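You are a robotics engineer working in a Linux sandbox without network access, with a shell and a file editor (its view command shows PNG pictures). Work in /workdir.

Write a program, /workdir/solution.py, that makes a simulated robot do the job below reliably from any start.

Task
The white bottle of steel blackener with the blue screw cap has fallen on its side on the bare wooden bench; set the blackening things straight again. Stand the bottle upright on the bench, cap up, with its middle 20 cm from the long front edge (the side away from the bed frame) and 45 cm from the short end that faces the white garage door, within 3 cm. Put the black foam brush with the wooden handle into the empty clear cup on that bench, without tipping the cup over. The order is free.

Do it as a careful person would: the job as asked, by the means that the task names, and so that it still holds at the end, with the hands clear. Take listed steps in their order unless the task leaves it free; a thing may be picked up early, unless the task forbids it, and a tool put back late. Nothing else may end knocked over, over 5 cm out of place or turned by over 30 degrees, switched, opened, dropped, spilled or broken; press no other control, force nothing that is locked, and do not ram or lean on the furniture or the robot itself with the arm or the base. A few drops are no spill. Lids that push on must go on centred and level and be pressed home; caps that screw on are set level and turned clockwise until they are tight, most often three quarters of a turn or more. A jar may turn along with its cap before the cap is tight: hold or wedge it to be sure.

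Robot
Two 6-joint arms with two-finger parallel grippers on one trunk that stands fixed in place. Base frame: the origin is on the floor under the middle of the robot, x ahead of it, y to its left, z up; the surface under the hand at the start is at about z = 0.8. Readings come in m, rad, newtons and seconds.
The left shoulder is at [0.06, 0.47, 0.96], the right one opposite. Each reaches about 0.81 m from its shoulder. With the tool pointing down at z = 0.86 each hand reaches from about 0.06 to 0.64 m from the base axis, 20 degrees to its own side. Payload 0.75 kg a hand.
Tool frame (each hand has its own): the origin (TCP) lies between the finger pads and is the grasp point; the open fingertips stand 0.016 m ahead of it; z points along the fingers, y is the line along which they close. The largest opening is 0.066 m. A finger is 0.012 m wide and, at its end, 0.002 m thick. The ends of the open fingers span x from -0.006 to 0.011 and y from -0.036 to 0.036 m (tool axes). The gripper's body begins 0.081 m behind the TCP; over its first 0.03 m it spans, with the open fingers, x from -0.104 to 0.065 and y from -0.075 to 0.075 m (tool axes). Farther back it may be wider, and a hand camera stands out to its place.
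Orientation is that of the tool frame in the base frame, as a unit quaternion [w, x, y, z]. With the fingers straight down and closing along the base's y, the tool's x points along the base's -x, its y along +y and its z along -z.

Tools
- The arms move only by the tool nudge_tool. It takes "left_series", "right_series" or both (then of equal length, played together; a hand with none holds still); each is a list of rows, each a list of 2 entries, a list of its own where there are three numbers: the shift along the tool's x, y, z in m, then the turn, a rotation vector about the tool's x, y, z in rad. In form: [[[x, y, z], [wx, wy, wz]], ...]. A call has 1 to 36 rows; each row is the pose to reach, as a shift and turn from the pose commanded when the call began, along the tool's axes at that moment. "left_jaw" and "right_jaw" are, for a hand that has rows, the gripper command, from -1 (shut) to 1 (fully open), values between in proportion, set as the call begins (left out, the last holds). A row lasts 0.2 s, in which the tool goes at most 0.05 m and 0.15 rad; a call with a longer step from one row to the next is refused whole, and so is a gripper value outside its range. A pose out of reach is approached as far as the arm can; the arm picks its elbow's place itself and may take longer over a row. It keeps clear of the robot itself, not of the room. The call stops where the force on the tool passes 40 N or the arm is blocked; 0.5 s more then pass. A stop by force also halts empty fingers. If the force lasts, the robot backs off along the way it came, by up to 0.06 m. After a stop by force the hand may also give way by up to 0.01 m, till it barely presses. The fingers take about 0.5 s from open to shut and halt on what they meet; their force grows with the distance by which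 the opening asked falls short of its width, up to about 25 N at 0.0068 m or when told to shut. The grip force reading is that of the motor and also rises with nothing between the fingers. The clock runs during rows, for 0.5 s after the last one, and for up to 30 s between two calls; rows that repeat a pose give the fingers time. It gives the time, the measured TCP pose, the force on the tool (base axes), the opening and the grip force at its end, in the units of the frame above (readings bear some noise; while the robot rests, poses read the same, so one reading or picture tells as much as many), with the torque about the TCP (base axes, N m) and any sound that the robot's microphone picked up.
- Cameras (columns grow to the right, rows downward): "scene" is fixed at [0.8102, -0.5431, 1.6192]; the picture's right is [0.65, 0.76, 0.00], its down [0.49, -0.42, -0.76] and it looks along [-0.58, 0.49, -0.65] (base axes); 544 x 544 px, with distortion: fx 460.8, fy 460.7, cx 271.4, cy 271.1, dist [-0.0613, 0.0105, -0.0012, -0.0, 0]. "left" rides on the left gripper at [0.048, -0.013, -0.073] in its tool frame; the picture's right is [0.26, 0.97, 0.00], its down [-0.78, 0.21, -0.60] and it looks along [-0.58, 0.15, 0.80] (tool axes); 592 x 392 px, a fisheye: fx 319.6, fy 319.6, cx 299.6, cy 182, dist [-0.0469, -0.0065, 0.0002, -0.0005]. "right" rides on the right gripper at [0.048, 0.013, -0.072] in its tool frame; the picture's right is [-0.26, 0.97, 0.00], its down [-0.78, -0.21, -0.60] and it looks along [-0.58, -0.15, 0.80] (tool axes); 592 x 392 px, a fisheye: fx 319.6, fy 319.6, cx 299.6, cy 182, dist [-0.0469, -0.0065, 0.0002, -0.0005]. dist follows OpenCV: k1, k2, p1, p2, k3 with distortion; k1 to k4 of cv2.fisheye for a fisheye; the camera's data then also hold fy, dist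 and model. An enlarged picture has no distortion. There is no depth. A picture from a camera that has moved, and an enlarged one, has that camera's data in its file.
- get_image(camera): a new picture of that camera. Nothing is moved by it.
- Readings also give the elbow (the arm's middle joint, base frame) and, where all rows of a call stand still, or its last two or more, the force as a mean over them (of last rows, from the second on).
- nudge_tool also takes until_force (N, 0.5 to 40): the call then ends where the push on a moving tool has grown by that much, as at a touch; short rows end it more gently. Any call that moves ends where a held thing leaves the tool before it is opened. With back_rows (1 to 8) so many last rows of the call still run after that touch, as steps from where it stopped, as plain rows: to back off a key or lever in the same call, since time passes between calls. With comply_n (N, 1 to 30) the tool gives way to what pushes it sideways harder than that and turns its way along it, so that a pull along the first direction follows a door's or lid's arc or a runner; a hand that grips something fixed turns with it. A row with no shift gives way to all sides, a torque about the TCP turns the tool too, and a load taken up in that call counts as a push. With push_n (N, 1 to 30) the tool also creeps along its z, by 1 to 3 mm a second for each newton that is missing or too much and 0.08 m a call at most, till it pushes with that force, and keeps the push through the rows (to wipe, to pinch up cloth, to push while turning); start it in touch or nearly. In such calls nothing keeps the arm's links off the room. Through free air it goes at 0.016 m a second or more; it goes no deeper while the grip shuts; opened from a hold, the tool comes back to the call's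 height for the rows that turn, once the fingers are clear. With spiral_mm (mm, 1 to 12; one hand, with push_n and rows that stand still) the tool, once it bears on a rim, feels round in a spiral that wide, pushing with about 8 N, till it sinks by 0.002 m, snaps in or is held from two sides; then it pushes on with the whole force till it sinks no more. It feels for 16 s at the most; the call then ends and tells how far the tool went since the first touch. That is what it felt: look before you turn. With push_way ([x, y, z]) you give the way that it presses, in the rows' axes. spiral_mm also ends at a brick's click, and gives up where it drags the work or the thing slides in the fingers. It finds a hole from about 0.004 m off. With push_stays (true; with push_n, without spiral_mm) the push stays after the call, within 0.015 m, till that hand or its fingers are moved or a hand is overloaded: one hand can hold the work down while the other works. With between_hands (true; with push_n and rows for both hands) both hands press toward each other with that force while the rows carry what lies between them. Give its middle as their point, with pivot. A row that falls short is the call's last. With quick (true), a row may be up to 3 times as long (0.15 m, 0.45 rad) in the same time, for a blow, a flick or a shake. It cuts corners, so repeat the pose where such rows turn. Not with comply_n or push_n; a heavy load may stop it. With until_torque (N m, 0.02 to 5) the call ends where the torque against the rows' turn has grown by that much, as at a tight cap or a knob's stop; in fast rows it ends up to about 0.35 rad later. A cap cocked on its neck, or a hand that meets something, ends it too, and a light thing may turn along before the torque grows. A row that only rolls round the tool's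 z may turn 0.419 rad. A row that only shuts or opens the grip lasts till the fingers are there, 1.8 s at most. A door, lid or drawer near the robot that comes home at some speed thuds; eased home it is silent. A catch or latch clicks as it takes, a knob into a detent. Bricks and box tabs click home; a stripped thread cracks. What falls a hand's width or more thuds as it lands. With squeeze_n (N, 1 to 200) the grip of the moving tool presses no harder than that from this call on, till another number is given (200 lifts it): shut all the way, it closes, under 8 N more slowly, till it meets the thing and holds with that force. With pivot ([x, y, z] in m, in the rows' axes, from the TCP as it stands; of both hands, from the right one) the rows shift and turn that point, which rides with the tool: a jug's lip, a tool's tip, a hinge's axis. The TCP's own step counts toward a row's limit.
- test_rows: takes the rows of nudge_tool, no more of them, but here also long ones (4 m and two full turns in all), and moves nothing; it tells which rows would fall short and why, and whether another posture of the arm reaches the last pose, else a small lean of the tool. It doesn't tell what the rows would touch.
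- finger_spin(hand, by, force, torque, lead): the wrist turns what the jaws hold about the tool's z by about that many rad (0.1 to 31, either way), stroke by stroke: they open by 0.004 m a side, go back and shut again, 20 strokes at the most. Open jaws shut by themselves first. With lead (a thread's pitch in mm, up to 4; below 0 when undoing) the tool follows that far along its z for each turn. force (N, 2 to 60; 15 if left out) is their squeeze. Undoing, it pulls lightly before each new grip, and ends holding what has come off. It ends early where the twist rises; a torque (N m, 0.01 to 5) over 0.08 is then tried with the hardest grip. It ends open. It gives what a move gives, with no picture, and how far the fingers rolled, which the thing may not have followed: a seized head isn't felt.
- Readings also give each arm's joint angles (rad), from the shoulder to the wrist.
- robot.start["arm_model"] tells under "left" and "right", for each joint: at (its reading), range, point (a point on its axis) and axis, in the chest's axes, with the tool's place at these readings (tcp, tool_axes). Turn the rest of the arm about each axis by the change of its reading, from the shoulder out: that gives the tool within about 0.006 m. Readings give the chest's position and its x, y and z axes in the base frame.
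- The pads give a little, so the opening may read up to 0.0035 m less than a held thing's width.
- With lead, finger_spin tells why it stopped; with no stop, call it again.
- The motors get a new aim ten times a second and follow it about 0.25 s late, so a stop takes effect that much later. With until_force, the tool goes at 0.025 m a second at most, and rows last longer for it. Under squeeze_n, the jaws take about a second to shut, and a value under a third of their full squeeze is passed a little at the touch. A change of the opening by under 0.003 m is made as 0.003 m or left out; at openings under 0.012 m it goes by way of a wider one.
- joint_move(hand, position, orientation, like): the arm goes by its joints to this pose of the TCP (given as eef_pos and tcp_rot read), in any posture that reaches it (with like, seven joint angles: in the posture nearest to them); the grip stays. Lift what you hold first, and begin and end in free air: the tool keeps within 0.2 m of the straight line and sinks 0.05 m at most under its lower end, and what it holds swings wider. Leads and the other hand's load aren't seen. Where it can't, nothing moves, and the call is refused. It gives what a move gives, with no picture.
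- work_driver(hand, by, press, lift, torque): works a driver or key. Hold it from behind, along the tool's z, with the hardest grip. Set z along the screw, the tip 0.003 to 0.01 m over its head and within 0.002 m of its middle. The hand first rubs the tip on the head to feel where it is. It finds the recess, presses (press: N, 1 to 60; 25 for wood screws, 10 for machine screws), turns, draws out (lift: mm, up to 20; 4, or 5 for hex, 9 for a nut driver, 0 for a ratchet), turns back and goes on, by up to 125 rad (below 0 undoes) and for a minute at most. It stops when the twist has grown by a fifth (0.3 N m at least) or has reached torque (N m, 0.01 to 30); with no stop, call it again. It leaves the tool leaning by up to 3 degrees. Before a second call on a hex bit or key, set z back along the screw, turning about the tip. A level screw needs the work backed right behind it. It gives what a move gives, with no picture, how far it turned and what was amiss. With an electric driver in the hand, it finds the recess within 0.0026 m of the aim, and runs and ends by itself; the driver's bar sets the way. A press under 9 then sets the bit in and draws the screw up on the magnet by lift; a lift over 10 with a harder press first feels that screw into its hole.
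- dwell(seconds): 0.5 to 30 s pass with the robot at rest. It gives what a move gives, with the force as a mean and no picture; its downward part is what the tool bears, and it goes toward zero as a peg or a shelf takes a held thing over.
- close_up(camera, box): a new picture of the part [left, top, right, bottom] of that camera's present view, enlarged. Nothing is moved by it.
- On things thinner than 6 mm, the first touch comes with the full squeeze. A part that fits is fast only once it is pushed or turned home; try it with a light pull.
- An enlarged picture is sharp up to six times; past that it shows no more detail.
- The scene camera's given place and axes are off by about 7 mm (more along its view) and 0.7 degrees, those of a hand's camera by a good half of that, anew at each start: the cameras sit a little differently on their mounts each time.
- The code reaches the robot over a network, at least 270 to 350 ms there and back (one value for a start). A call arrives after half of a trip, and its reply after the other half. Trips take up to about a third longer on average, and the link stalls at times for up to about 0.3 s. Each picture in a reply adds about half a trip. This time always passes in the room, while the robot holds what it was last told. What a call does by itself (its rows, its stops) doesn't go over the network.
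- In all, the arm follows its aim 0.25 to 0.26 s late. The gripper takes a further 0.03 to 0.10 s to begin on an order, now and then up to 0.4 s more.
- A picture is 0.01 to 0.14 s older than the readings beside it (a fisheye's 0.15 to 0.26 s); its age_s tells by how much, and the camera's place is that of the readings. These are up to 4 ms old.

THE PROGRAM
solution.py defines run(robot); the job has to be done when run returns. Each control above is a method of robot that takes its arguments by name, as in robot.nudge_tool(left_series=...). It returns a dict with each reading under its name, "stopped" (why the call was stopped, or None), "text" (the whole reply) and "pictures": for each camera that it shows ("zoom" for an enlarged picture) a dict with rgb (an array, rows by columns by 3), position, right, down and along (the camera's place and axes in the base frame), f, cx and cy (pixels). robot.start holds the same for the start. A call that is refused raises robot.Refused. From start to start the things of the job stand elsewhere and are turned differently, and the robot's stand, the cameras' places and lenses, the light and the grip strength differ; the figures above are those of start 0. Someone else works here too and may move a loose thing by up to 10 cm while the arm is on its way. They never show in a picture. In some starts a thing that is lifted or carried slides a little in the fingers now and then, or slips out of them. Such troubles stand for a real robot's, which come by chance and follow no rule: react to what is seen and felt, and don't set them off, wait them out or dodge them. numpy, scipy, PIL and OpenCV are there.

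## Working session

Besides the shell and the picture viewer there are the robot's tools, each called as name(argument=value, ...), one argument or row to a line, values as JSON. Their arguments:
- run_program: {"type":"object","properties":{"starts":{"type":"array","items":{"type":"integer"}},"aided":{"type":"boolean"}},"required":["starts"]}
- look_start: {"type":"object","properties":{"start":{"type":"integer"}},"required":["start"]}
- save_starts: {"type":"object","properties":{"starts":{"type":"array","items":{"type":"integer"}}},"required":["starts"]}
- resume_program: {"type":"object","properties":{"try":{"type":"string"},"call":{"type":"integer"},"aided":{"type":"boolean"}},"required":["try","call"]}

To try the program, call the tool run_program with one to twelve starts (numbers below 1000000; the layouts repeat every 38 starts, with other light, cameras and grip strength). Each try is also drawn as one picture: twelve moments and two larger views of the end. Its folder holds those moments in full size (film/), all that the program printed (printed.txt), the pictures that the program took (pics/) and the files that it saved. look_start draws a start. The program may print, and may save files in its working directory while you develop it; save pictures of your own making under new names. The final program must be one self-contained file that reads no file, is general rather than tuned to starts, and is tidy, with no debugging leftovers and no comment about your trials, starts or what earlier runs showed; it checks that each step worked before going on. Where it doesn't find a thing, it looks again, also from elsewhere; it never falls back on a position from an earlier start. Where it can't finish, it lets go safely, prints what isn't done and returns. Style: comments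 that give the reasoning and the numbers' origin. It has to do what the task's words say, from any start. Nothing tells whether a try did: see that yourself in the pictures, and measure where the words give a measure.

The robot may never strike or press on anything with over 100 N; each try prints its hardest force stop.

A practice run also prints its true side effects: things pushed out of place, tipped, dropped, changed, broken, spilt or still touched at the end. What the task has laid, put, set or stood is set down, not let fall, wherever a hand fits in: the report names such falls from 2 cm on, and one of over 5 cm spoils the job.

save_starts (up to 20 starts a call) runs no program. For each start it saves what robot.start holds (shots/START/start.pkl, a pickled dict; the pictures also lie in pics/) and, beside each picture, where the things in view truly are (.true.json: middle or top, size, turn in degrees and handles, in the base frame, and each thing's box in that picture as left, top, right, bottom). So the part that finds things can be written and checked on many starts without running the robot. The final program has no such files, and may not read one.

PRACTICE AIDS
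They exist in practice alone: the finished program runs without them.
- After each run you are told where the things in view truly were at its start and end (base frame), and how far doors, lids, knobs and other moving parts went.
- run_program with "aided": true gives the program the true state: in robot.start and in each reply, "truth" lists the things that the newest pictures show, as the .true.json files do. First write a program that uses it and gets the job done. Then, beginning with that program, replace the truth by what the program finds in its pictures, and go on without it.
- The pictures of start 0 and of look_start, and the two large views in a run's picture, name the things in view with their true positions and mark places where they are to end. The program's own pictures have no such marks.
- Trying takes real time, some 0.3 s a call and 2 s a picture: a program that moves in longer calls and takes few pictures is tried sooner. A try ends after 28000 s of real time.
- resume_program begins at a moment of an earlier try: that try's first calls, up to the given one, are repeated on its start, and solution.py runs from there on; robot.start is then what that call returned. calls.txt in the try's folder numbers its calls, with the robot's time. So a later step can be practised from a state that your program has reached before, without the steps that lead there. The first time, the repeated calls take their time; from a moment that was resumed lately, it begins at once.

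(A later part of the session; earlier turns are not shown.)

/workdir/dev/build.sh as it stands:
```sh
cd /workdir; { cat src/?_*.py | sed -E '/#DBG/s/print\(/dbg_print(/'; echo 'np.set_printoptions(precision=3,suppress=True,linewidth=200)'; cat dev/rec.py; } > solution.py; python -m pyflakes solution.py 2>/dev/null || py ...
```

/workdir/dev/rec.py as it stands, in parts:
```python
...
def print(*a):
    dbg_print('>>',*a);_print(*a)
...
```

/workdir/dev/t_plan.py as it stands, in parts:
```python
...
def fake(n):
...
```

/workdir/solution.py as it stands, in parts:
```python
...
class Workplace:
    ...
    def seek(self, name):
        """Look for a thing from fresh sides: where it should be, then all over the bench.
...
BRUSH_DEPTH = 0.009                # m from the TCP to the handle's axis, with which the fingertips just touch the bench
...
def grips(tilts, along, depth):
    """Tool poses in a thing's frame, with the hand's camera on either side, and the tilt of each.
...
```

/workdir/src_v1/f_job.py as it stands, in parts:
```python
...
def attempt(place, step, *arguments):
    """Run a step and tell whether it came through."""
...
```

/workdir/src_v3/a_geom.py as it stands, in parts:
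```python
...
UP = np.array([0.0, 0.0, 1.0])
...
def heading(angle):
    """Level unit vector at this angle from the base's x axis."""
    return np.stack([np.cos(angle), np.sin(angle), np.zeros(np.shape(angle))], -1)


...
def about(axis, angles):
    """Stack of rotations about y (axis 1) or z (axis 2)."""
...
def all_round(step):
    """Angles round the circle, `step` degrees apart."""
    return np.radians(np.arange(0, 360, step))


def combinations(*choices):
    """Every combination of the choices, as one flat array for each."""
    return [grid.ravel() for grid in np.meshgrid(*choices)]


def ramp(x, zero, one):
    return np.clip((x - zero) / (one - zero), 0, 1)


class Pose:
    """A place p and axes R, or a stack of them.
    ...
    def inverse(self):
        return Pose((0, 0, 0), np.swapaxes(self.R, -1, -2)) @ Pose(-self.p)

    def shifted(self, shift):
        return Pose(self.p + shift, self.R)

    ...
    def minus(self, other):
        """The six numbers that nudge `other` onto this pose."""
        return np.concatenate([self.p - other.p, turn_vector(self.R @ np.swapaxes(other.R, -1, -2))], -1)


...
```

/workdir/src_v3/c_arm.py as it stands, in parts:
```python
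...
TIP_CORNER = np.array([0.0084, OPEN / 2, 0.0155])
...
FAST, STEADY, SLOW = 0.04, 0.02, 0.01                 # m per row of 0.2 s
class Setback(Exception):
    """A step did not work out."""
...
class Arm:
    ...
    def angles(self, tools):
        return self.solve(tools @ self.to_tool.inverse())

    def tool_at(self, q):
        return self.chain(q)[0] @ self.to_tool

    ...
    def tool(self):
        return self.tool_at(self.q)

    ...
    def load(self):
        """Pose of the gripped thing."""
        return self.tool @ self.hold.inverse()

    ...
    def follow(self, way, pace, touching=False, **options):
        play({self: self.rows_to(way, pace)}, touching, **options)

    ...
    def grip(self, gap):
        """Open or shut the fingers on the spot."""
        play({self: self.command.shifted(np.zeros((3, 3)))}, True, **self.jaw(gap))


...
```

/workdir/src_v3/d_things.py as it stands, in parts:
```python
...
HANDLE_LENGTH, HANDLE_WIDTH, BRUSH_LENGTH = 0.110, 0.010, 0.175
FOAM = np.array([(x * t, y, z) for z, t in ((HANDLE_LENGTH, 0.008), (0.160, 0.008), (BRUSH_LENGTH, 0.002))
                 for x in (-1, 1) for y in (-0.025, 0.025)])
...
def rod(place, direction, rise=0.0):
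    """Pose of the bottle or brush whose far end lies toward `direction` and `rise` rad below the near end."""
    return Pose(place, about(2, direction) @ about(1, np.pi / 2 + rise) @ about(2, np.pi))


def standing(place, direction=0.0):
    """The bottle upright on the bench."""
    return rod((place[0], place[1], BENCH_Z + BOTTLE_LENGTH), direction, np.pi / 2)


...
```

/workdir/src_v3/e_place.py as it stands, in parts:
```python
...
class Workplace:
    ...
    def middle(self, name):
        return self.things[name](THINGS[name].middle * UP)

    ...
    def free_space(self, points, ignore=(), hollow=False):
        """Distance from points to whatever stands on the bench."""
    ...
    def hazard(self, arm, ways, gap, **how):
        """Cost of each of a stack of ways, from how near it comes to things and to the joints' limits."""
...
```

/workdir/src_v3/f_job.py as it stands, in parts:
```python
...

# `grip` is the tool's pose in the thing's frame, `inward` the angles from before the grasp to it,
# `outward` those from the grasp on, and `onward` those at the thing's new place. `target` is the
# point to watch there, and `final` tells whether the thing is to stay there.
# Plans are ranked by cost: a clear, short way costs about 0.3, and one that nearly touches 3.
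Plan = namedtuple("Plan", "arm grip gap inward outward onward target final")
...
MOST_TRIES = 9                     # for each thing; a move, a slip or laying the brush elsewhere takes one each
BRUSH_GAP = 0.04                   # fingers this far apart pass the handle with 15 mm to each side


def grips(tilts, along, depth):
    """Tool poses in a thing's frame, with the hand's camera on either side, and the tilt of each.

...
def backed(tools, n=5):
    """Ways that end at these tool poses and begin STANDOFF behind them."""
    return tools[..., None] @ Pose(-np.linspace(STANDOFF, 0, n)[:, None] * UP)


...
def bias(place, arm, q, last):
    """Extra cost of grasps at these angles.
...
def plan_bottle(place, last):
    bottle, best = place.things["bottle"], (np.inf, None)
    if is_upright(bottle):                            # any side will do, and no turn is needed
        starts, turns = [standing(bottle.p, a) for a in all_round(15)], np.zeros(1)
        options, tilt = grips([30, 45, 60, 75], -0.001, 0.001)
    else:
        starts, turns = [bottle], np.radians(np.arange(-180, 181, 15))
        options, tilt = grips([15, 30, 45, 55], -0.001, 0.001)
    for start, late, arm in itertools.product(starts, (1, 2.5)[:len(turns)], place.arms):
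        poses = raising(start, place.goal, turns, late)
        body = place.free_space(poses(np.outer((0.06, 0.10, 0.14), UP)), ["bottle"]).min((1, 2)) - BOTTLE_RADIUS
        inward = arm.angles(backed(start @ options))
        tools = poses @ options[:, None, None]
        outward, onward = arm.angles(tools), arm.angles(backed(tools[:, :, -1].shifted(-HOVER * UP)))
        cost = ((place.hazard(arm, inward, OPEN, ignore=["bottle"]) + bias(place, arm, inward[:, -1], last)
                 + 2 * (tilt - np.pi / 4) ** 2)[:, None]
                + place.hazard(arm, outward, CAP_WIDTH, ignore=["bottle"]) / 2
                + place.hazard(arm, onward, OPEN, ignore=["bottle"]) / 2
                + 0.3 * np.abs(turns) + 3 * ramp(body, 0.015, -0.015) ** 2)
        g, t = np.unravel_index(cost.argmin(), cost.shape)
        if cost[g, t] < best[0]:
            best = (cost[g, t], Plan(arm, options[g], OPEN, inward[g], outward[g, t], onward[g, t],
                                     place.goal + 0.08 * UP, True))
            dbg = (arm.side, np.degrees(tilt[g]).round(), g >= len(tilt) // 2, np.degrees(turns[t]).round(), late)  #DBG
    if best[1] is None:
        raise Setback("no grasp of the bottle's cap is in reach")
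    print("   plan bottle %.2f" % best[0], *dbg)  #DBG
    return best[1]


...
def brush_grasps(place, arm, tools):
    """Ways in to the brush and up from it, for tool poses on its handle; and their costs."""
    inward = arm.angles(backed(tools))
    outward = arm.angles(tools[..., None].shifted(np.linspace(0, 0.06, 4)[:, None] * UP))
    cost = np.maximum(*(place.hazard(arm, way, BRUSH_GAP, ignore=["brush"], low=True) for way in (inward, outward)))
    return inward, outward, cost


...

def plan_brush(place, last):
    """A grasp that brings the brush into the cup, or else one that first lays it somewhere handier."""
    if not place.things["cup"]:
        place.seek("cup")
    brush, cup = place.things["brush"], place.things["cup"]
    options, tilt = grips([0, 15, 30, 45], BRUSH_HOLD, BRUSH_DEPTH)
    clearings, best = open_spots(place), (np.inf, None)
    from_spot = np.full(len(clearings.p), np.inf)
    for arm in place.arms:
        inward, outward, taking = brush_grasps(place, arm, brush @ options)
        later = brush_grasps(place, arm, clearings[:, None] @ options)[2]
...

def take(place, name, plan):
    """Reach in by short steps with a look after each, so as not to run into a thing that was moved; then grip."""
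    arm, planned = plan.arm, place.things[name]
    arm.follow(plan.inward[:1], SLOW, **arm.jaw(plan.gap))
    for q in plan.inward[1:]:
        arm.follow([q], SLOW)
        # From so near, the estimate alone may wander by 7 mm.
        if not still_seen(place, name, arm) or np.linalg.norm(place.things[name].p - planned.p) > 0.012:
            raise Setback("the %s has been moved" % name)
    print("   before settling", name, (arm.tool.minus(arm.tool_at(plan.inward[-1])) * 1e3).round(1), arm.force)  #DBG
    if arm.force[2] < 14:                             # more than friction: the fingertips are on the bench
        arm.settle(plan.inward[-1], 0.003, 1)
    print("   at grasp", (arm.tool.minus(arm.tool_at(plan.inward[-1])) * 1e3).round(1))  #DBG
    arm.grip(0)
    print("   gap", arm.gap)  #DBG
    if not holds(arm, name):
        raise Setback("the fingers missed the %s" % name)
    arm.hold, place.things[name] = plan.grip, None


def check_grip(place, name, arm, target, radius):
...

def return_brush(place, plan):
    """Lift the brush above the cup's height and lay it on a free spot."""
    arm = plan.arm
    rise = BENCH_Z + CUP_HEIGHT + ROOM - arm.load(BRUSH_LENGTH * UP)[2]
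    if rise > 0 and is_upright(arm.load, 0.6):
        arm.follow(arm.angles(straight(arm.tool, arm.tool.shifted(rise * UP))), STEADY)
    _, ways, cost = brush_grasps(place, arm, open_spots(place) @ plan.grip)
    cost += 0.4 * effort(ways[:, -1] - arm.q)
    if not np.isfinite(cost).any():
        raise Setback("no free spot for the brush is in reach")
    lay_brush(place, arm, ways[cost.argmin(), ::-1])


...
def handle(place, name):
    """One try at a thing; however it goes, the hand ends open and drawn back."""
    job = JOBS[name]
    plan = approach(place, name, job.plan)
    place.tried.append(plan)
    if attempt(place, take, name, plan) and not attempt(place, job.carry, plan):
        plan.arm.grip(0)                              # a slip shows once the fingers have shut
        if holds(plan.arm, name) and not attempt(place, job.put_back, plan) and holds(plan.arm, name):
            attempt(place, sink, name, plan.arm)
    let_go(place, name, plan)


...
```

```bash
cd /workdir && python - <<'EOF'
p='src/f_job.py';s=open(p).read()
s=s.replace('''def plan_brush(place, last):
    """A grasp that brings the brush into the cup, or else one that first lays it somewhere handier."""
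''','''def plan_slide(place, last, options):
    """The cost and plan of sliding the brush by its foam to where one of these grasps is clear.

    Shut fingers need little room and may lean any way, so they reach a brush that is hemmed in.
    """
    brush, best = place.things["brush"], (np.inf, None)
    direction, distance = combinations(all_round(15), (0.05, 0.08, 0.11))
    shifts = (distance[:, None] * heading(direction))[:, None] * np.linspace(0, 1, 9)[:, None]
    outline = brush.shifted(shifts)(np.vstack([FOAM, np.outer(np.linspace(0, HANDLE_LENGTH, 6), UP)]))
    room = np.minimum(place.free_space(outline, ["brush"]), place.edges.inverse()(outline)[..., 0] - 0.02)
    # No part may come nearer to a thing or to the edge than 2 cm, or than it already is.
    pinch = (np.minimum(room[:, :1], 0.02) - room).max((1, 2)).clip(0)
    ends = brush.shifted(shifts[:, -1])[:, None] @ options
    after = np.min([brush_grasps(place, arm, ends)[2].min(1) for arm in place.arms], axis=0)
    after += 3 * ramp(pinch, 0, 0.015) ** 2 + 4 * distance + np.where(pinch < 0.015, 0, np.inf)
    chosen = np.argsort(after)[:12]
    azimuth, slope, roll = combinations(all_round(30), np.radians([50, 65, 80]), all_round(45))
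    tools = rod(brush(FOAM_MIDDLE * UP) + FOAM_TOUCH * UP, azimuth, slope) @ Pose(-TIP_CORNER[2] * UP, about(2, roll))
    for arm in place.arms:
        inward = arm.angles(backed(tools))
        sliding = arm.angles(tools[:, None, None].shifted(shifts[chosen] - FOAM_PRESS * UP))
        cost = ((place.hazard(arm, inward, 0, ignore=["brush"], low=True) + bias(place, arm, inward[:, -1], last)
                 + np.cos(slope))[:, None] + place.hazard(arm, sliding, 0, ignore=["brush"], low=True) + after[chosen])
        g, k = np.unravel_index(cost.argmin(), cost.shape)
        if cost[g, k] < best[0]:
            best = (cost[g, k], Plan(arm, None, 0, inward[g], sliding[g, k], sliding[g, k, -1:],
                                     place.middle("brush") + shifts[chosen[k], -1], False))
            dbg = (arm.side, np.degrees([azimuth[g], slope[g], roll[g]]).round(), shifts[chosen[k], -1].round(3), after[chosen[k]].round(2), pinch[chosen[k]].round(3))  #DBG
    if best[1]: print("   slide option %.2f" % best[0], *dbg)  #DBG
    return best


def plan_brush(place, last):
    """A grasp that brings the brush into the cup, or else a plan that first gets it somewhere handier."""
''')
s=s.replace('''    if best[1] is None:
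        raise Setback("no grasp of the brush is in reach")
''','''    if best[0] > 3.5:                                 # even laid elsewhere, the hand would pass close to something
        cost, slide = plan_slide(place, last, options)
        dbg = ("SLIDE",) if cost + 3 < best[0] else best[1] and dbg  #DBG
        best = (cost + 3, slide) if cost + 3 < best[0] else best
    if best[1] is None:
        raise Setback("no grasp of the brush is in reach")
''')
s=s.replace('''BRUSH_GAP = 0.04                   # fingers this far apart pass the handle with 15 mm to each side
''','''BRUSH_GAP = 0.04                   # fingers this far apart pass the handle with 15 mm to each side
FOAM_MIDDLE = 0.137                # m from the handle's end to the middle of the foam's flat part
FOAM_TOUCH = 0.012                 # m from the brush's axis to fingertips that are just clear of the foam
FOAM_PRESS = 0.012                 # m lower, the soft arm presses with about 5 N
''')
s=s.replace('''def take(place, name, plan):
    """Reach in by short steps with a look after each, so as not to run into a thing that was moved; then grip."""
''','''def reach_in(place, name, plan):
    """Go in by short steps with a look after each, so as not to run into a thing that was moved."""
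''')
s=s.replace('''    print("   at grasp", (arm.tool.minus(arm.tool_at(plan.inward[-1])) * 1e3).round(1))  #DBG
    arm.grip(0)
''','''    print("   at grasp", (arm.tool.minus(arm.tool_at(plan.inward[-1])) * 1e3).round(1))  #DBG


def take(place, name, plan):
    arm = plan.arm
    reach_in(place, name, plan)
    arm.grip(0)
''')
s=s.replace('''def return_brush(place, plan):
''','''def slide_brush(place, plan):
    """Press on the foam and draw the brush along the bench; the next look tells where it has got to."""
    reach_in(place, "brush", plan)
    plan.arm.follow(plan.outward[:1], SLOW / 2, touching=True); print("   pressed", (plan.arm.tool.minus(plan.arm.tool_at(plan.outward[0])) * 1e3).round(1), plan.arm.force)  #DBG
    plan.arm.follow(plan.outward, SLOW / 2, touching=True)
    print("   slid", (plan.arm.tool.minus(plan.arm.tool_at(plan.outward[-1])) * 1e3).round(1), plan.arm.force)  #DBG


def return_brush(place, plan):
''')
s=s.replace('''    if attempt(place, take, name, plan) and not attempt(place, job.carry, plan):
''','''    if plan.grip is None:
        attempt(place, slide_brush, plan)
    elif attempt(place, take, name, plan) and not attempt(place, job.carry, plan):
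''')
s=s.replace('''# `grip` is the tool's pose in the thing's frame, `inward` the angles from before the grasp to it,
# `outward` those from the grasp on, and `onward` those at the thing's new place. `target` is the
# point to watch there, and `final` tells whether the thing is to stay there.
''','''# `grip` is the tool's pose in the thing's frame (None for a slide), `inward` the angles from before
# the grasp to it, `outward` those from the grasp on, and `onward` those at the thing's new place.
# `target` is the point to watch there, and `final` tells whether the thing is to stay there.
''')
open(p,'w').write(s)
EOF
cat > dev/t_hem4.py <<'EOF'
exec(open('/workdir/dev/t_plan.py').read().split("if __name__")[0])
import io,contextlib
out=pickle.load(open('/workdir/dev/hem1.pkl','rb'))+pickle.load(open('/workdir/dev/hem2.pkl','rb'))
bad=[o for o in out if o[3]>3.5];C=[]
for n,p,Rm,c,txt in bad:
    P=fake(n);b=Pose(p,Rm);P.things['brush']=b;P.things['bottle']=standing(P.goal)
    f=io.StringIO();t=time.time()
    try:
        with contextlib.redirect_stdout(f):
            pl=plan_brush(P,None)
            if pl.grip is None:
                P.things['brush']=b.shifted(pl.target-P.middle('brush'));plan_brush(P,None)
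    except Setback:print('NONE',file=f)
    print(n,'%.1f'%c,' '.join(f.getvalue().split())[:230],'t%.1f'%(time.time()-t),flush=True)
EOF
python dev/t_hem4.py; cat dev/rec.py
```

```text
0 5.6 slide option 0.83 right [ 0. 65. 90.] [-0.08 0. 0. ] 0.35 0.0 plan brush 3.83 SLIDE plan brush 1.12 right 15.0 True (1, 17) 0.25 t0.5
2 3.7 slide option 0.46 right [ 0. 80. 0.] [-0.025 -0.043 0. ] 0.23 0.0 plan brush 3.46 SLIDE plan brush 2.49 SHIFT right -15.0 0.09 0.03 [ 0.377 -0.273] [-0. -1.] t0.6
2 3.6 slide option 0.86 right [ 0. 65. 45.] [-0.025 0.043 0. ] 0.39 0.0 plan brush 3.60 right 0.0 True (1, 28) 2.25 t0.4
3 5.3 slide option 1.88 right [ 30. 65. 225.] [-0.048 0.013 0. ] 0.85 0.0 plan brush 4.88 SLIDE plan brush 3.25 SHIFT left -30.0 0.09 0.65 [ 0.377 -0.048] [0. 1.] t0.5
3 5.6 slide option 0.92 right [30. 80. 45.] [-0.035 0.035 0. ] 0.71 0.0 plan brush 3.92 SLIDE plan brush 3.09 SHIFT left -30.0 0.09 0.51 [ 0.377 -0.048] [0. 1.] t0.5
3 4.0 slide option 0.96 left [300. 80. 270.] [-0.013 -0.048 0. ] 0.73 0.003 plan brush 3.96 SLIDE plan brush 2.96 SHIFT left -30.0 0.09 0.43 [ 0.377 -0.048] [0. 1.] t0.5
4 inf slide option 1.51 right [330. 65. 0.] [-0.025 -0.043 0. ] 1.01 0.0 plan brush 4.51 SLIDE plan brush 3.37 SHIFT right -30.0 0.09 0.87 [ 0.427 -0.188] [-0. -1.] t0.5
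4 6.3 slide option 1.55 right [330. 65. 0.] [-0.013 -0.048 0. ] 1.07 0.001 plan brush 4.55 SLIDE slide option 1.63 right [330. 80. 0.] [-0. -0.05 0. ] 1.41 0.009 plan brush 3.63 SHIFT right -30.0 0.09 1.12 [ 0.427 -0.188] [-0. -1.] t0.7
4 4.7 slide option 1.59 right [300. 80. 0.] [-0.013 0.048 0. ] 1.27 0.008 plan brush 4.59 SLIDE plan brush 2.92 SHIFT right -15.0 0.08 0.31 [ 0.517 -0.503] [-0.5 0.9] t0.5
11 4.1 slide option 0.90 right [ 0. 80. 0.] [-0.025 0.043 0. ] 0.68 0.002 plan brush 3.90 SLIDE plan brush 3.05 SHIFT right -15.0 0.09 0.41 [ 0.422 -0.503] [0.5 0.9] t0.5
11 inf slide option 0.78 right [30. 65. 45.] [-0.035 0.035 0. ] 0.3 0.0 plan brush 3.78 SLIDE plan brush 2.53 SHIFT left -30.0 0.09 0.1 [ 0.377 -0.098] [0. 1.] t0.5
11 3.9 slide option 0.81 left [300. 80. 270.] [-0.013 0.048 0. ] 0.33 0.0 plan brush 3.81 SLIDE plan brush 2.55 SHIFT left -30.0 0.09 0.13 [ 0.377 -0.098] [0. 1.] t0.5
11 inf slide option 0.78 right [30. 65. 45.] [-0.035 0.035 0. ] 0.3 0.0 plan brush 3.78 SLIDE plan brush 2.52 SHIFT left -30.0 0.09 0.1 [ 0.377 -0.098] [0. 1.] t0.5
11 inf slide option 0.83 right [30. 65. 0.] [-0.035 0.035 0. ] 0.36 0.002 plan brush 3.83 SLIDE plan brush 2.54 SHIFT left -30.0 0.09 0.09 [ 0.377 -0.098] [0. 1.] t0.5
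13 4.1 slide option 0.82 right [60. 80. 45.] [-0.013 0.048 0. ] 0.47 0.002 plan brush 3.82 SLIDE plan brush 3.06 SHIFT right -30.0 0.09 0.32 [ 0.377 -0.273] [0. 1.] t0.5
13 inf slide option 0.92 right [60. 65. 90.] [-0.021 0.077 0. ] 0.38 0.0 plan brush 3.92 SLIDE plan brush 3.01 SHIFT left 0.0 0.03 0.06 [ 0.377 -0.003] [0. 1.] t0.5
14 4.8 slide option 0.45 right [ 0. 80. 90.] [-0.05 0. 0. ] 0.23 0.0 plan brush 3.45 SLIDE plan brush 2.65 SHIFT right -15.0 0.09 0.03 [ 0.327 -0.358] [0. 1.] t0.6
16 6.6 slide option 0.72 right [60. 65. 90.] [-0.025 0.043 0. ] 0.24 0.0 plan brush 3.72 SLIDE plan brush 2.97 SHIFT left 15.0 0.03 0.04 [0.377 0.042] [0.5 0.9] t0.5
16 5.6 slide option 0.78 left [330. 65. 90.] [-0.035 0.035 0. ] 0.26 0.0 plan brush 3.78 SLIDE plan brush 2.98 SHIFT left 15.0 0.03 0.06 [0.377 0.042] [0.5 0.9] t0.5
17 inf slide option 1.08 right [ 90. 50. 270.] [-0.057 -0.057 0. ] 0.35 0.0 plan brush 4.08 SLIDE plan brush 2.37 SHIFT right -15.0 0.09 0.03 [ 0.512 -0.369] [-0.9 0.5] t0.5
18 inf slide option 1.76 right [330. 50. 315.] [-0.077 0.021 0. ] 0.39 0.0 plan brush 4.76 SLIDE plan brush 2.75 SHIFT right -30.0 0.09 0.07 [ 0.562 -0.408] [-0.9 0.5] t0.4
18 inf slide option 1.03 right [330. 65. 45.] [-0.057 0.057 0. ] 0.34 0.0 plan brush 4.03 SLIDE plan brush 2.62 SHIFT right -15.0 0.08 0.03 [ 0.517 -0.453] [-0.5 0.9] t0.4
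18 5.1 slide option 0.48 right [ 60. 80. 135.] [-0. -0.05 0. ] 0.23 0.0 plan brush 3.48 SLIDE plan brush 2.71 SHIFT right -15.0 0.09 0.09 [ 0.427 -0.453] [0. 1.] t0.4
18 inf slide option 3.79 right [330. 50. 315.] [-0.106 0.028 0. ] 0.51 0.002 plan brush 6.79 SLIDE plan brush 2.72 SHIFT right -30.0 0.09 0.03 [ 0.562 -0.408] [-0.9 0.5] t0.4
18 inf slide option 2.33 right [ 0. 50. 90.] [-0.11 0. 0. ] 0.47 0.0 plan brush 5.33 SLIDE plan brush 2.70 SHIFT right -30.0 0.09 0.05 [ 0.562 -0.408] [-0.9 0.5] t0.4
19 3.7 slide option 0.71 right [ 0. 65. 90.] [-0.05 0. 0. ] 0.23 0.0 plan brush 3.68 right 45.0 True (0, 25) 2.8 t0.3
20 inf slide option 1.64 right [330. 65. 0.] [-0.025 0.043 0. ] 1.01 0.004 plan brush 4.64 SLIDE plan brush 2.92 right 0.0 True (1, 27) 1.57 t0.5
22 3.8 slide option 0.68 right [330. 65. 45.] [-0.043 0.025 0. ] 0.22 0.0 plan brush 3.68 SLIDE plan brush 1.94 left 30.0 True (0, 15) 0.07 t0.6
25 5.4 slide option 0.70 right [30. 65. 90.] [-0.048 0.013 0. ] 0.23 0.0 plan brush 3.70 SLIDE plan brush 2.59 SHIFT right 0.0 0.08 0.04 [ 0.467 -0.403] [0.5 0.9] t0.5
25 4.5 slide option 0.45 right [ 60. 80. 135.] [-0.043 0.025 0. ] 0.22 0.0 plan brush 3.45 SLIDE plan brush 2.24 right 0.0 True (1, 15) 0.97 t0.6
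27 4.0 slide option 1.26 right [330. 80. 45.] [0. 0.05 0. ] 1.03 0.0 plan brush 3.98 SHIFT right -15.0 0.05 1.47 [ 0.377 -0.053] [-0. -1.] t0.3
27 4.6 slide option 0.83 right [300. 80. 0.] [0. 0.05 0. ] 0.6 0.001 plan brush 3.83 SLIDE plan brush 3.01 SHIFT right -15.0 0.08 0.38 [ 0.467 -0.458] [-0.5 0.9] t0.5
27 4.2 slide option 0.50 right [60. 80. 90.] [-0.013 0.048 0. ] 0.24 0.0 plan brush 3.50 SLIDE plan brush 2.87 SHIFT left 0.0 0.03 0.05 [0.377 0.037] [0.9 0.5] t0.5
28 5.5 slide option 0.73 right [ 0. 65. 0.] [-0.048 0.013 0. ] 0.27 0.0 plan brush 3.73 SLIDE plan brush 2.69 SHIFT right -15.0 0.08 0.11 [ 0.422 -0.453] [0.5 0.9] t0.5
28 4.9 slide option 0.44 right [30. 80. 45.] [-0.035 0.035 0. ] 0.22 0.0 plan brush 3.44 SLIDE plan brush 2.59 SHIFT right 0.0 0.08 0.02 [ 0.467 -0.453] [0.5 0.9] t0.5
28 4.1 slide option 0.46 right [30. 80. 45.] [-0.043 0.025 0. ] 0.22 0.0 plan brush 3.46 SLIDE plan brush 2.56 right 0.0 True (1, 15) 1.28 t0.5
30 inf slide option 1.06 right [ 0. 50. 90.] [-0.08 0. 0. ] 0.35 0.0 plan brush 4.06 SLIDE plan brush 0.90 right 15.0 True (1, 18) 0.03 t0.5
33 3.6 slide option 0.47 right [30. 80. 45.] [-0.035 -0.035 0. ] 0.23 0.001 plan brush 3.47 SLIDE plan brush 2.39 SHIFT right 0.0 0.09 0.02 [ 0.327 -0.138] [0. 1.] t0.5
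33 3.9 slide option 0.84 right [330. 65. 0.] [-0. -0.08 0. ] 0.35 0.0 plan brush 3.84 SLIDE plan brush 0.89 right 30.0 False (1, 25) 0.05 t0.5
33 3.6 slide option 0.62 right [30. 80. 45.] [-0.035 -0.035 0. ] 0.38 0.003 plan brush 3.60 SHIFT right 0.0 0.09 1.25 [ 0.327 -0.138] [0. 1.] t0.4
34 5.0 slide option 0.72 right [330. 65. 0.] [-0. -0.05 0. ] 0.24 0.0 plan brush 3.72 SLIDE plan brush 0.88 right 30.0 False (1, 25) 0.04 t0.5
34 inf slide option 0.95 right [330. 65. 45.] [-0.021 -0.077 0. ] 0.45 0.003 plan brush 3.95 SLIDE plan brush 0.88 right 30.0 False (1, 25) 0.04 t0.5
36 4.3 slide option 0.74 left [330. 65. 90.] [-0.025 0.043 0. ] 0.22 0.0 plan brush 3.74 SLIDE plan brush 2.51 left 15.0 True (0, 16) 0.02 t0.5
36 3.8 slide option 0.75 left [ 0. 65. 0.] [-0.013 0.048 0. ] 0.22 0.0 plan brush 3.75 SLIDE plan brush 2.63 SHIFT left 0.0 0.03 0.02 [0.427 0.182] [-0. -1.] t0.5
36 inf slide option 0.92 left [300. 65. 270.] [-0.021 0.077 0. ] 0.34 0.0 plan brush 3.92 SLIDE plan brush 2.51 left 15.0 True (0, 16) 0.02 t0.4
36 3.5 slide option 0.83 left [330. 65. 0.] [0. 0.05 0. ] 0.33 0.0 plan brush 3.51 SHIFT left 0.0 0.06 0.8 [0.427 0.182] [-0. -1.] t0.3
2 5.7 slide option 1.05 right [ 0. 65. 45.] [-0.028 0.106 0. ] 0.46 0.0 plan brush 4.05 SLIDE plan brush 2.64 SHIFT right -15.0 0.08 0.02 [ 0.377 -0.273] [ 0.9 -0.5] t0.5
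3 inf slide option 0.98 left [330. 80. 315.] [-0.025 -0.043 0. ] 0.59 0.001 plan brush 3.98 SLIDE plan brush 2.94 SHIFT left -30.0 0.09 0.38 [ 0.377 -0.048] [0. 1.] t0.5
3 6.5 slide option 0.81 right [30. 80. 45.] [-0.035 0.035 0. ] 0.56 0.002 plan brush 3.81 SLIDE plan brush 2.84 SHIFT left -30.0 0.09 0.28 [ 0.377 -0.048] [0. 1.] t0.5
3 4.6 slide option 1.52 left [300. 80. 270.] [-0.013 0.048 0. ] 1.24 0.003 plan brush 4.52 SLIDE plan brush 3.42 SHIFT left -30.0 0.09 0.94 [ 0.377 -0.048] [0. 1.] t0.5
3 inf slide option 1.58 right [60. 65. 90.] [-0.025 0.043 0. ] 1.07 0.0 plan brush 4.58 SLIDE plan brush 3.36 SHIFT left -30.0 0.09 0.87 [ 0.377 -0.048] [0. 1.] t0.5
4 inf slide option 1.78 right [330. 50. 90.] [-0.025 -0.043 0. ] 1.07 0.001 plan brush 4.78 SLIDE slide option 1.75 right [ 30. 80. 315.] [-0.013 -0.048 0. ] 1.52 0.009 plan brush 3.90 SHIFT right -30.0 0.09 1.41 [ 0.427 -0.188] [-0. -1 t0.6
4 inf slide option 2.18 right [330. 50. 135.] [-0.04 -0.069 0. ] 1.13 0.0 plan brush 5.18 SLIDE plan brush 3.39 SHIFT right -30.0 0.09 0.89 [ 0.427 -0.188] [-0. -1.] t0.5
7 4.1 slide option 0.44 right [330. 80. 0.] [-0.035 0.035 0. ] 0.22 0.0 plan brush 3.44 SLIDE plan brush 1.58 right 0.0 True (1, 27) 0.23 t0.5
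9 3.7 slide option 1.54 right [ 0. 50. 180.] [-0.043 0.025 0. ] 0.22 0.0 plan brush 3.66 right 45.0 True (0, 25) 2.75 t0.3
11 inf slide option 0.77 right [30. 65. 45.] [-0.035 0.035 0. ] 0.3 0.0 plan brush 3.77 SLIDE plan brush 2.53 SHIFT left -30.0 0.09 0.1 [ 0.377 -0.098] [0. 1.] t0.5
11 4.7 slide option 0.61 right [330. 80. 45.] [-0.025 0.043 0. ] 0.39 0.003 plan brush 3.61 SLIDE plan brush 2.66 SHIFT right -15.0 0.09 0.06 [ 0.377 -0.413] [0. 1.] t0.5
12 4.7 slide option 0.69 right [330. 65. 45.] [-0.043 0.025 0. ] 0.22 0.0 plan brush 3.69 SLIDE plan brush 1.48 right 0.0 True (1, 28) 0.1 t0.5
12 inf slide option 1.19 right [ 90. 50. 270.] [-0.048 0.013 0. ] 0.23 0.0 plan brush 4.19 SLIDE plan brush 0.92 right 15.0 True (1, 28) 0.03 t0.6
14 4.7 slide option 0.46 left [270. 80. 270.] [-0.013 0.048 0. ] 0.23 0.0 plan brush 3.46 SLIDE plan brush 2.40 SHIFT left -15.0 0.09 0.03 [0.327 0.047] [0. 1.] t0.5
16 inf slide option 1.00 left [330. 65. 0.] [0. 0.08 0. ] 0.47 0.001 plan brush 4.00 SLIDE plan brush 3.09 SHIFT left 0.0 0.03 0.14 [ 0.377 -0.003] [0. 1.] t0.5
16 inf slide option 0.93 left [330. 65. 90.] [-0.025 0.043 0. ] 0.43 0.0 plan brush 3.93 SLIDE plan brush 3.15 SHIFT left 15.0 0.03 0.23 [0.377 0.042] [0.5 0.9] t0.5
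16 3.8 slide option 1.09 left [330. 65. 0.] [0. 0.11 0. ] 0.46 0.0 plan brush 3.82 SHIFT right -30.0 0.09 0.96 [ 0.377 -0.318] [0. 1.] t0.3
16 3.7 slide option 0.46 left [300. 80. 270.] [-0.013 0.048 0. ] 0.22 0.0 plan brush 3.46 SLIDE plan brush 2.98 SHIFT left 0.0 0.05 0.33 [ 0.377 -0.003] [0. 1.] t0.5
18 4.2 slide option 0.45 right [330. 80. 45.] [-0.025 0.043 0. ] 0.23 0.001 plan brush 3.45 SLIDE plan brush 2.63 SHIFT right -15.0 0.08 0.03 [ 0.517 -0.453] [-0.5 0.9] t0.4
18 inf slide option 1.34 right [ 0. 50. 90.] [-0.077 -0.021 0. ] 0.42 0.0 plan brush 4.34 SLIDE plan brush 2.79 SHIFT right -30.0 0.09 0.1 [ 0.562 -0.408] [-0.9 0.5] t0.4
18 inf slide option 7.71 right [ 0. 50. 0.] [-0.106 -0.028 0. ] 1.46 0.006 plan brush 10.71 SLIDE plan brush 3.20 SHIFT right -30.0 0.09 0.49 [ 0.562 -0.408] [-0.9 0.5] t0.4
18 inf slide option 0.76 right [330. 65. 45.] [-0.035 0.035 0. ] 0.3 0.0 plan brush 3.76 SLIDE plan brush 2.71 SHIFT right -30.0 0.09 0.1 [ 0.562 -0.408] [-0.9 0.5] t0.4
20 3.6 slide option 1.66 right [330. 65. 45.] [-0.028 -0.106 0. ] 1.01 0.004 plan brush 3.64 right 0.0 True (1, 27) 2.29 t0.3
25 3.9 slide option 0.93 right [ 30. 65. 135.] [-0.05 0. 0. ] 0.26 0.0 plan brush 3.87 SHIFT right 0.0 0.09 1.17 [ 0.467 -0.358] [-0.5 0.9] t0.3
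27 6.5 slide option 0.71 right [30. 80. 45.] [-0.035 0.035 0. ] 0.29 0.001 plan brush 3.71 SLIDE plan brush 2.89 SHIFT left 15.0 0.03 0.09 [0.377 0.037] [0.9 0.5] t0.5
27 5.0 slide option 1.28 right [300. 80. 0.] [-0.013 0.048 0. ] 1.05 0.006 plan brush 4.28 SLIDE plan brush 3.00 SHIFT right -15.0 0.08 0.35 [ 0.467 -0.458] [-0.5 0.9] t0.5
27 4.8 slide option 0.93 right [300. 80. 0.] [0. 0.05 0. ] 0.7 0.0 plan brush 3.93 SLIDE plan brush 3.13 SHIFT right -15.0 0.08 0.49 [ 0.467 -0.458] [-0.5 0.9] t0.5
29 inf slide option 0.79 right [ 0. 65. 45.] [-0.048 0.013 0. ] 0.32 0.0 plan brush 3.79 SLIDE plan brush 2.66 SHIFT right -15.0 0.05 0.12 [ 0.427 -0.183] [ 0.5 -0.9] t0.5
29 3.6 slide option 0.45 right [60. 80. 90.] [-0.025 0.043 0. ] 0.23 0.0 plan brush 3.45 SLIDE plan brush 2.58 SHIFT right -15.0 0.09 0.03 [ 0.427 -0.183] [ 0.5 -0.9] t0.5
33 3.9 slide option 0.59 right [30. 80. 45.] [-0.043 -0.025 0. ] 0.36 0.003 plan brush 3.59 SLIDE plan brush 2.41 SHIFT right 0.0 0.09 0.02 [ 0.327 -0.138] [0. 1.] t0.6
34 6.2 slide option 0.77 right [330. 65. 45.] [-0.013 -0.048 0. ] 0.29 0.002 plan brush 3.77 SLIDE plan brush 0.88 right 30.0 False (1, 25) 0.04 t0.6
34 4.5 slide option 1.33 right [60. 80. 90.] [-0.025 -0.043 0. ] 1.09 0.008 plan brush 4.33 SLIDE plan brush 2.62 SHIFT right -15.0 0.09 0.03 [ 0.377 -0.408] [0. 1.] t0.5
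34 3.8 slide option 1.09 right [60. 80. 45.] [-0.013 0.048 0. ] 0.71 0.004 plan brush 3.83 SHIFT left -30.0 0.09 1.21 [ 0.377 -0.048] [0. 1.] t0.3
36 inf slide option 1.72 left [270. 50. 180.] [0. 0.11 0. ] 0.47 0.0 plan brush 4.72 SLIDE plan brush 1.23 left 30.0 True (0, 15) 0.08 t0.5
36 inf slide option 1.24 left [300. 65. 45.] [-0.021 0.077 0. ] 0.49 0.0 plan brush 4.24 SLIDE plan brush 1.59 left 30.0 True (0, 15) 0.43 t0.4
36 inf slide option 1.39 left [300. 65. 225.] [0. 0.11 0. ] 0.61 0.0 plan brush 4.39 SLIDE plan brush 2.53 left 15.0 True (0, 16) 0.04 t0.4

# ---- development only
import pickle as _pk, resource as _rs
_R=None;_F=open('dbg.txt','w');_print=print;_L=open('log.stream','wb');_V=open('views.stream','wb')
def dbg_print(*a):
    _print('[%d]'%(_R.n if _R else 0),*a,file=_F,flush=True)
def print(*a):
    dbg_print('>>',*a);_print(*a)
class _Rec:
    def __init__(s,robot):
        s.r=robot;s.start=robot.start;s.Refused=robot.Refused;s.n=0;s.last={};s.truth=None;_pk.dump(('start',{},robot.start),_L)
    def __getattr__(s,name):
        def f(**k):
            try: r=getattr(s.r,name)(**k)
            except s.Refused as e:
                print('REFUSED',name,e);raise
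            s.n+=1
            _pk.dump((name,k,dict(r,pictures={}) if name=='nudge_tool' else r),_L);_L.flush()
            if r.get('stopped'):dbg_print('STOP',r['stopped'])
            for t in r.get('truth') or []:
                v=(t.get('centre'),t.get('yaw'),t.get('tilt'))
                o=s.last.get(t['name'])
                if t['name'] in('blackener bottle','foam brush','mixing cup') and (o is None or np.abs(np.array(v[0])-o[0]).max()>0.0015):
                    dbg_print('      TRUE',t['name'],*v);s.last[t['name']]=v
            return r
        return f
_run=run
def run(robot):
    global _R
    _R=_Rec(robot)
    try:_run(_R)
    finally:dbg_print('maxrss MB',_rs.getrusage(0).ru_maxrss//1024,'cpu',_rs.getrusage(0).ru_utime)
_look=Workplace.look
def _look2(self,target,radius,arms):
    vs=_look(self,target,radius,arms)
    th={n:(p and (p.p,p.R)) for n,p in self.things.items()}
    for a in self.arms:
        th[a.side]=(a.tool.p,a.tool.R)
        if a.hold:th['load']=(a.load.p,a.load.R)
    _pk.dump((_R.n,th,[dict(rgb=v.rgb,f=v.f,c=v.c,k=v.k,fisheye=v.fisheye,pose=(v.pose.p,v.pose.R),given=(v.given.p,v.given.R),hidden=v.hidden) for v in vs]),_V);_V.flush()
    return vs
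Workplace.look=_look2
```

```bash
cd /workdir && cat > dev/force_slide.py <<'EOF'

_pb=plan_brush
def _forced(place,last):
    if len(place.tried)<3:
        if not place.things["cup"]:place.seek("cup")
        global bias
        options=grips(np.arange(-45, 46, 15), (0.025, 0.055, 0.085), BRUSH_DEPTH)[0]
        c,p=plan_slide(place,last,options)
        return p
    return _pb(place,last)
JOBS={"brush":JOBS["brush"]._replace(plan=_forced)}
EOF
sh dev/build.sh && cat dev/force_slide.py >> solution.py && python -c "compile(open('solution.py').read(),'s','exec')"
```

```text
(no output)
```

run_program(
  starts=[4,18],
  aided=true,
)

```text
start 4: the program ran to its end; ended at 394 s after 200 calls; force stops 0; side effects: none; picture: runs/024_start4/film.png
truly, at the start (base frame, m): blackener bottle middle [0.573, 0.117, 0.835], turned 1.0 degrees; bare bench top top [0.755, 0.035, 0.8], turned -90.0 degrees; foam brush middle [0.417, -0.235, 0.808], turned -119.0 degrees; mixing cup middle [0.56, -0.256, 0.862], turned 162.0 degrees
truly, at the end (base frame, m): blackener bottle middle [0.573, 0.117, 0.835], turned 1.0 degrees; bare bench top top [0.755, 0.035, 0.8], turned -90.0 degrees; foam brush middle [0.572, -0.232, 0.887], turned -103.0 degrees; mixing cup middle [0.56, -0.256, 0.862], turned 162.0 degrees
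Done: the bottle stands on its place and the brush is in the cup.

start 18: the program ran to its end; ended at 648 s after 324 calls; force stops 0; side effects: none; picture: runs/024_start18/film.png
truly, at the start (base frame, m): blackener bottle middle [0.573, 0.167, 0.835], turned 1.0 degrees; bare bench top top [0.755, 0.085, 0.8], turned -90.0 degrees; foam brush middle [0.542, -0.106, 0.808], turned 178.0 degrees; mixing cup middle [0.556, -0.226, 0.862], turned 175.0 degrees
truly, at the end (base frame, m): blackener bottle middle [0.573, 0.167, 0.835], turned 1.0 degrees; bare bench top top [0.755, 0.085, 0.8], turned -90.0 degrees; foam brush middle [0.546, -0.103, 0.808], turned 177.0 degrees; mixing cup middle [0.487, -0.234, 0.862], turned 174.0 degrees
Not done: put the brush into the cup.
```

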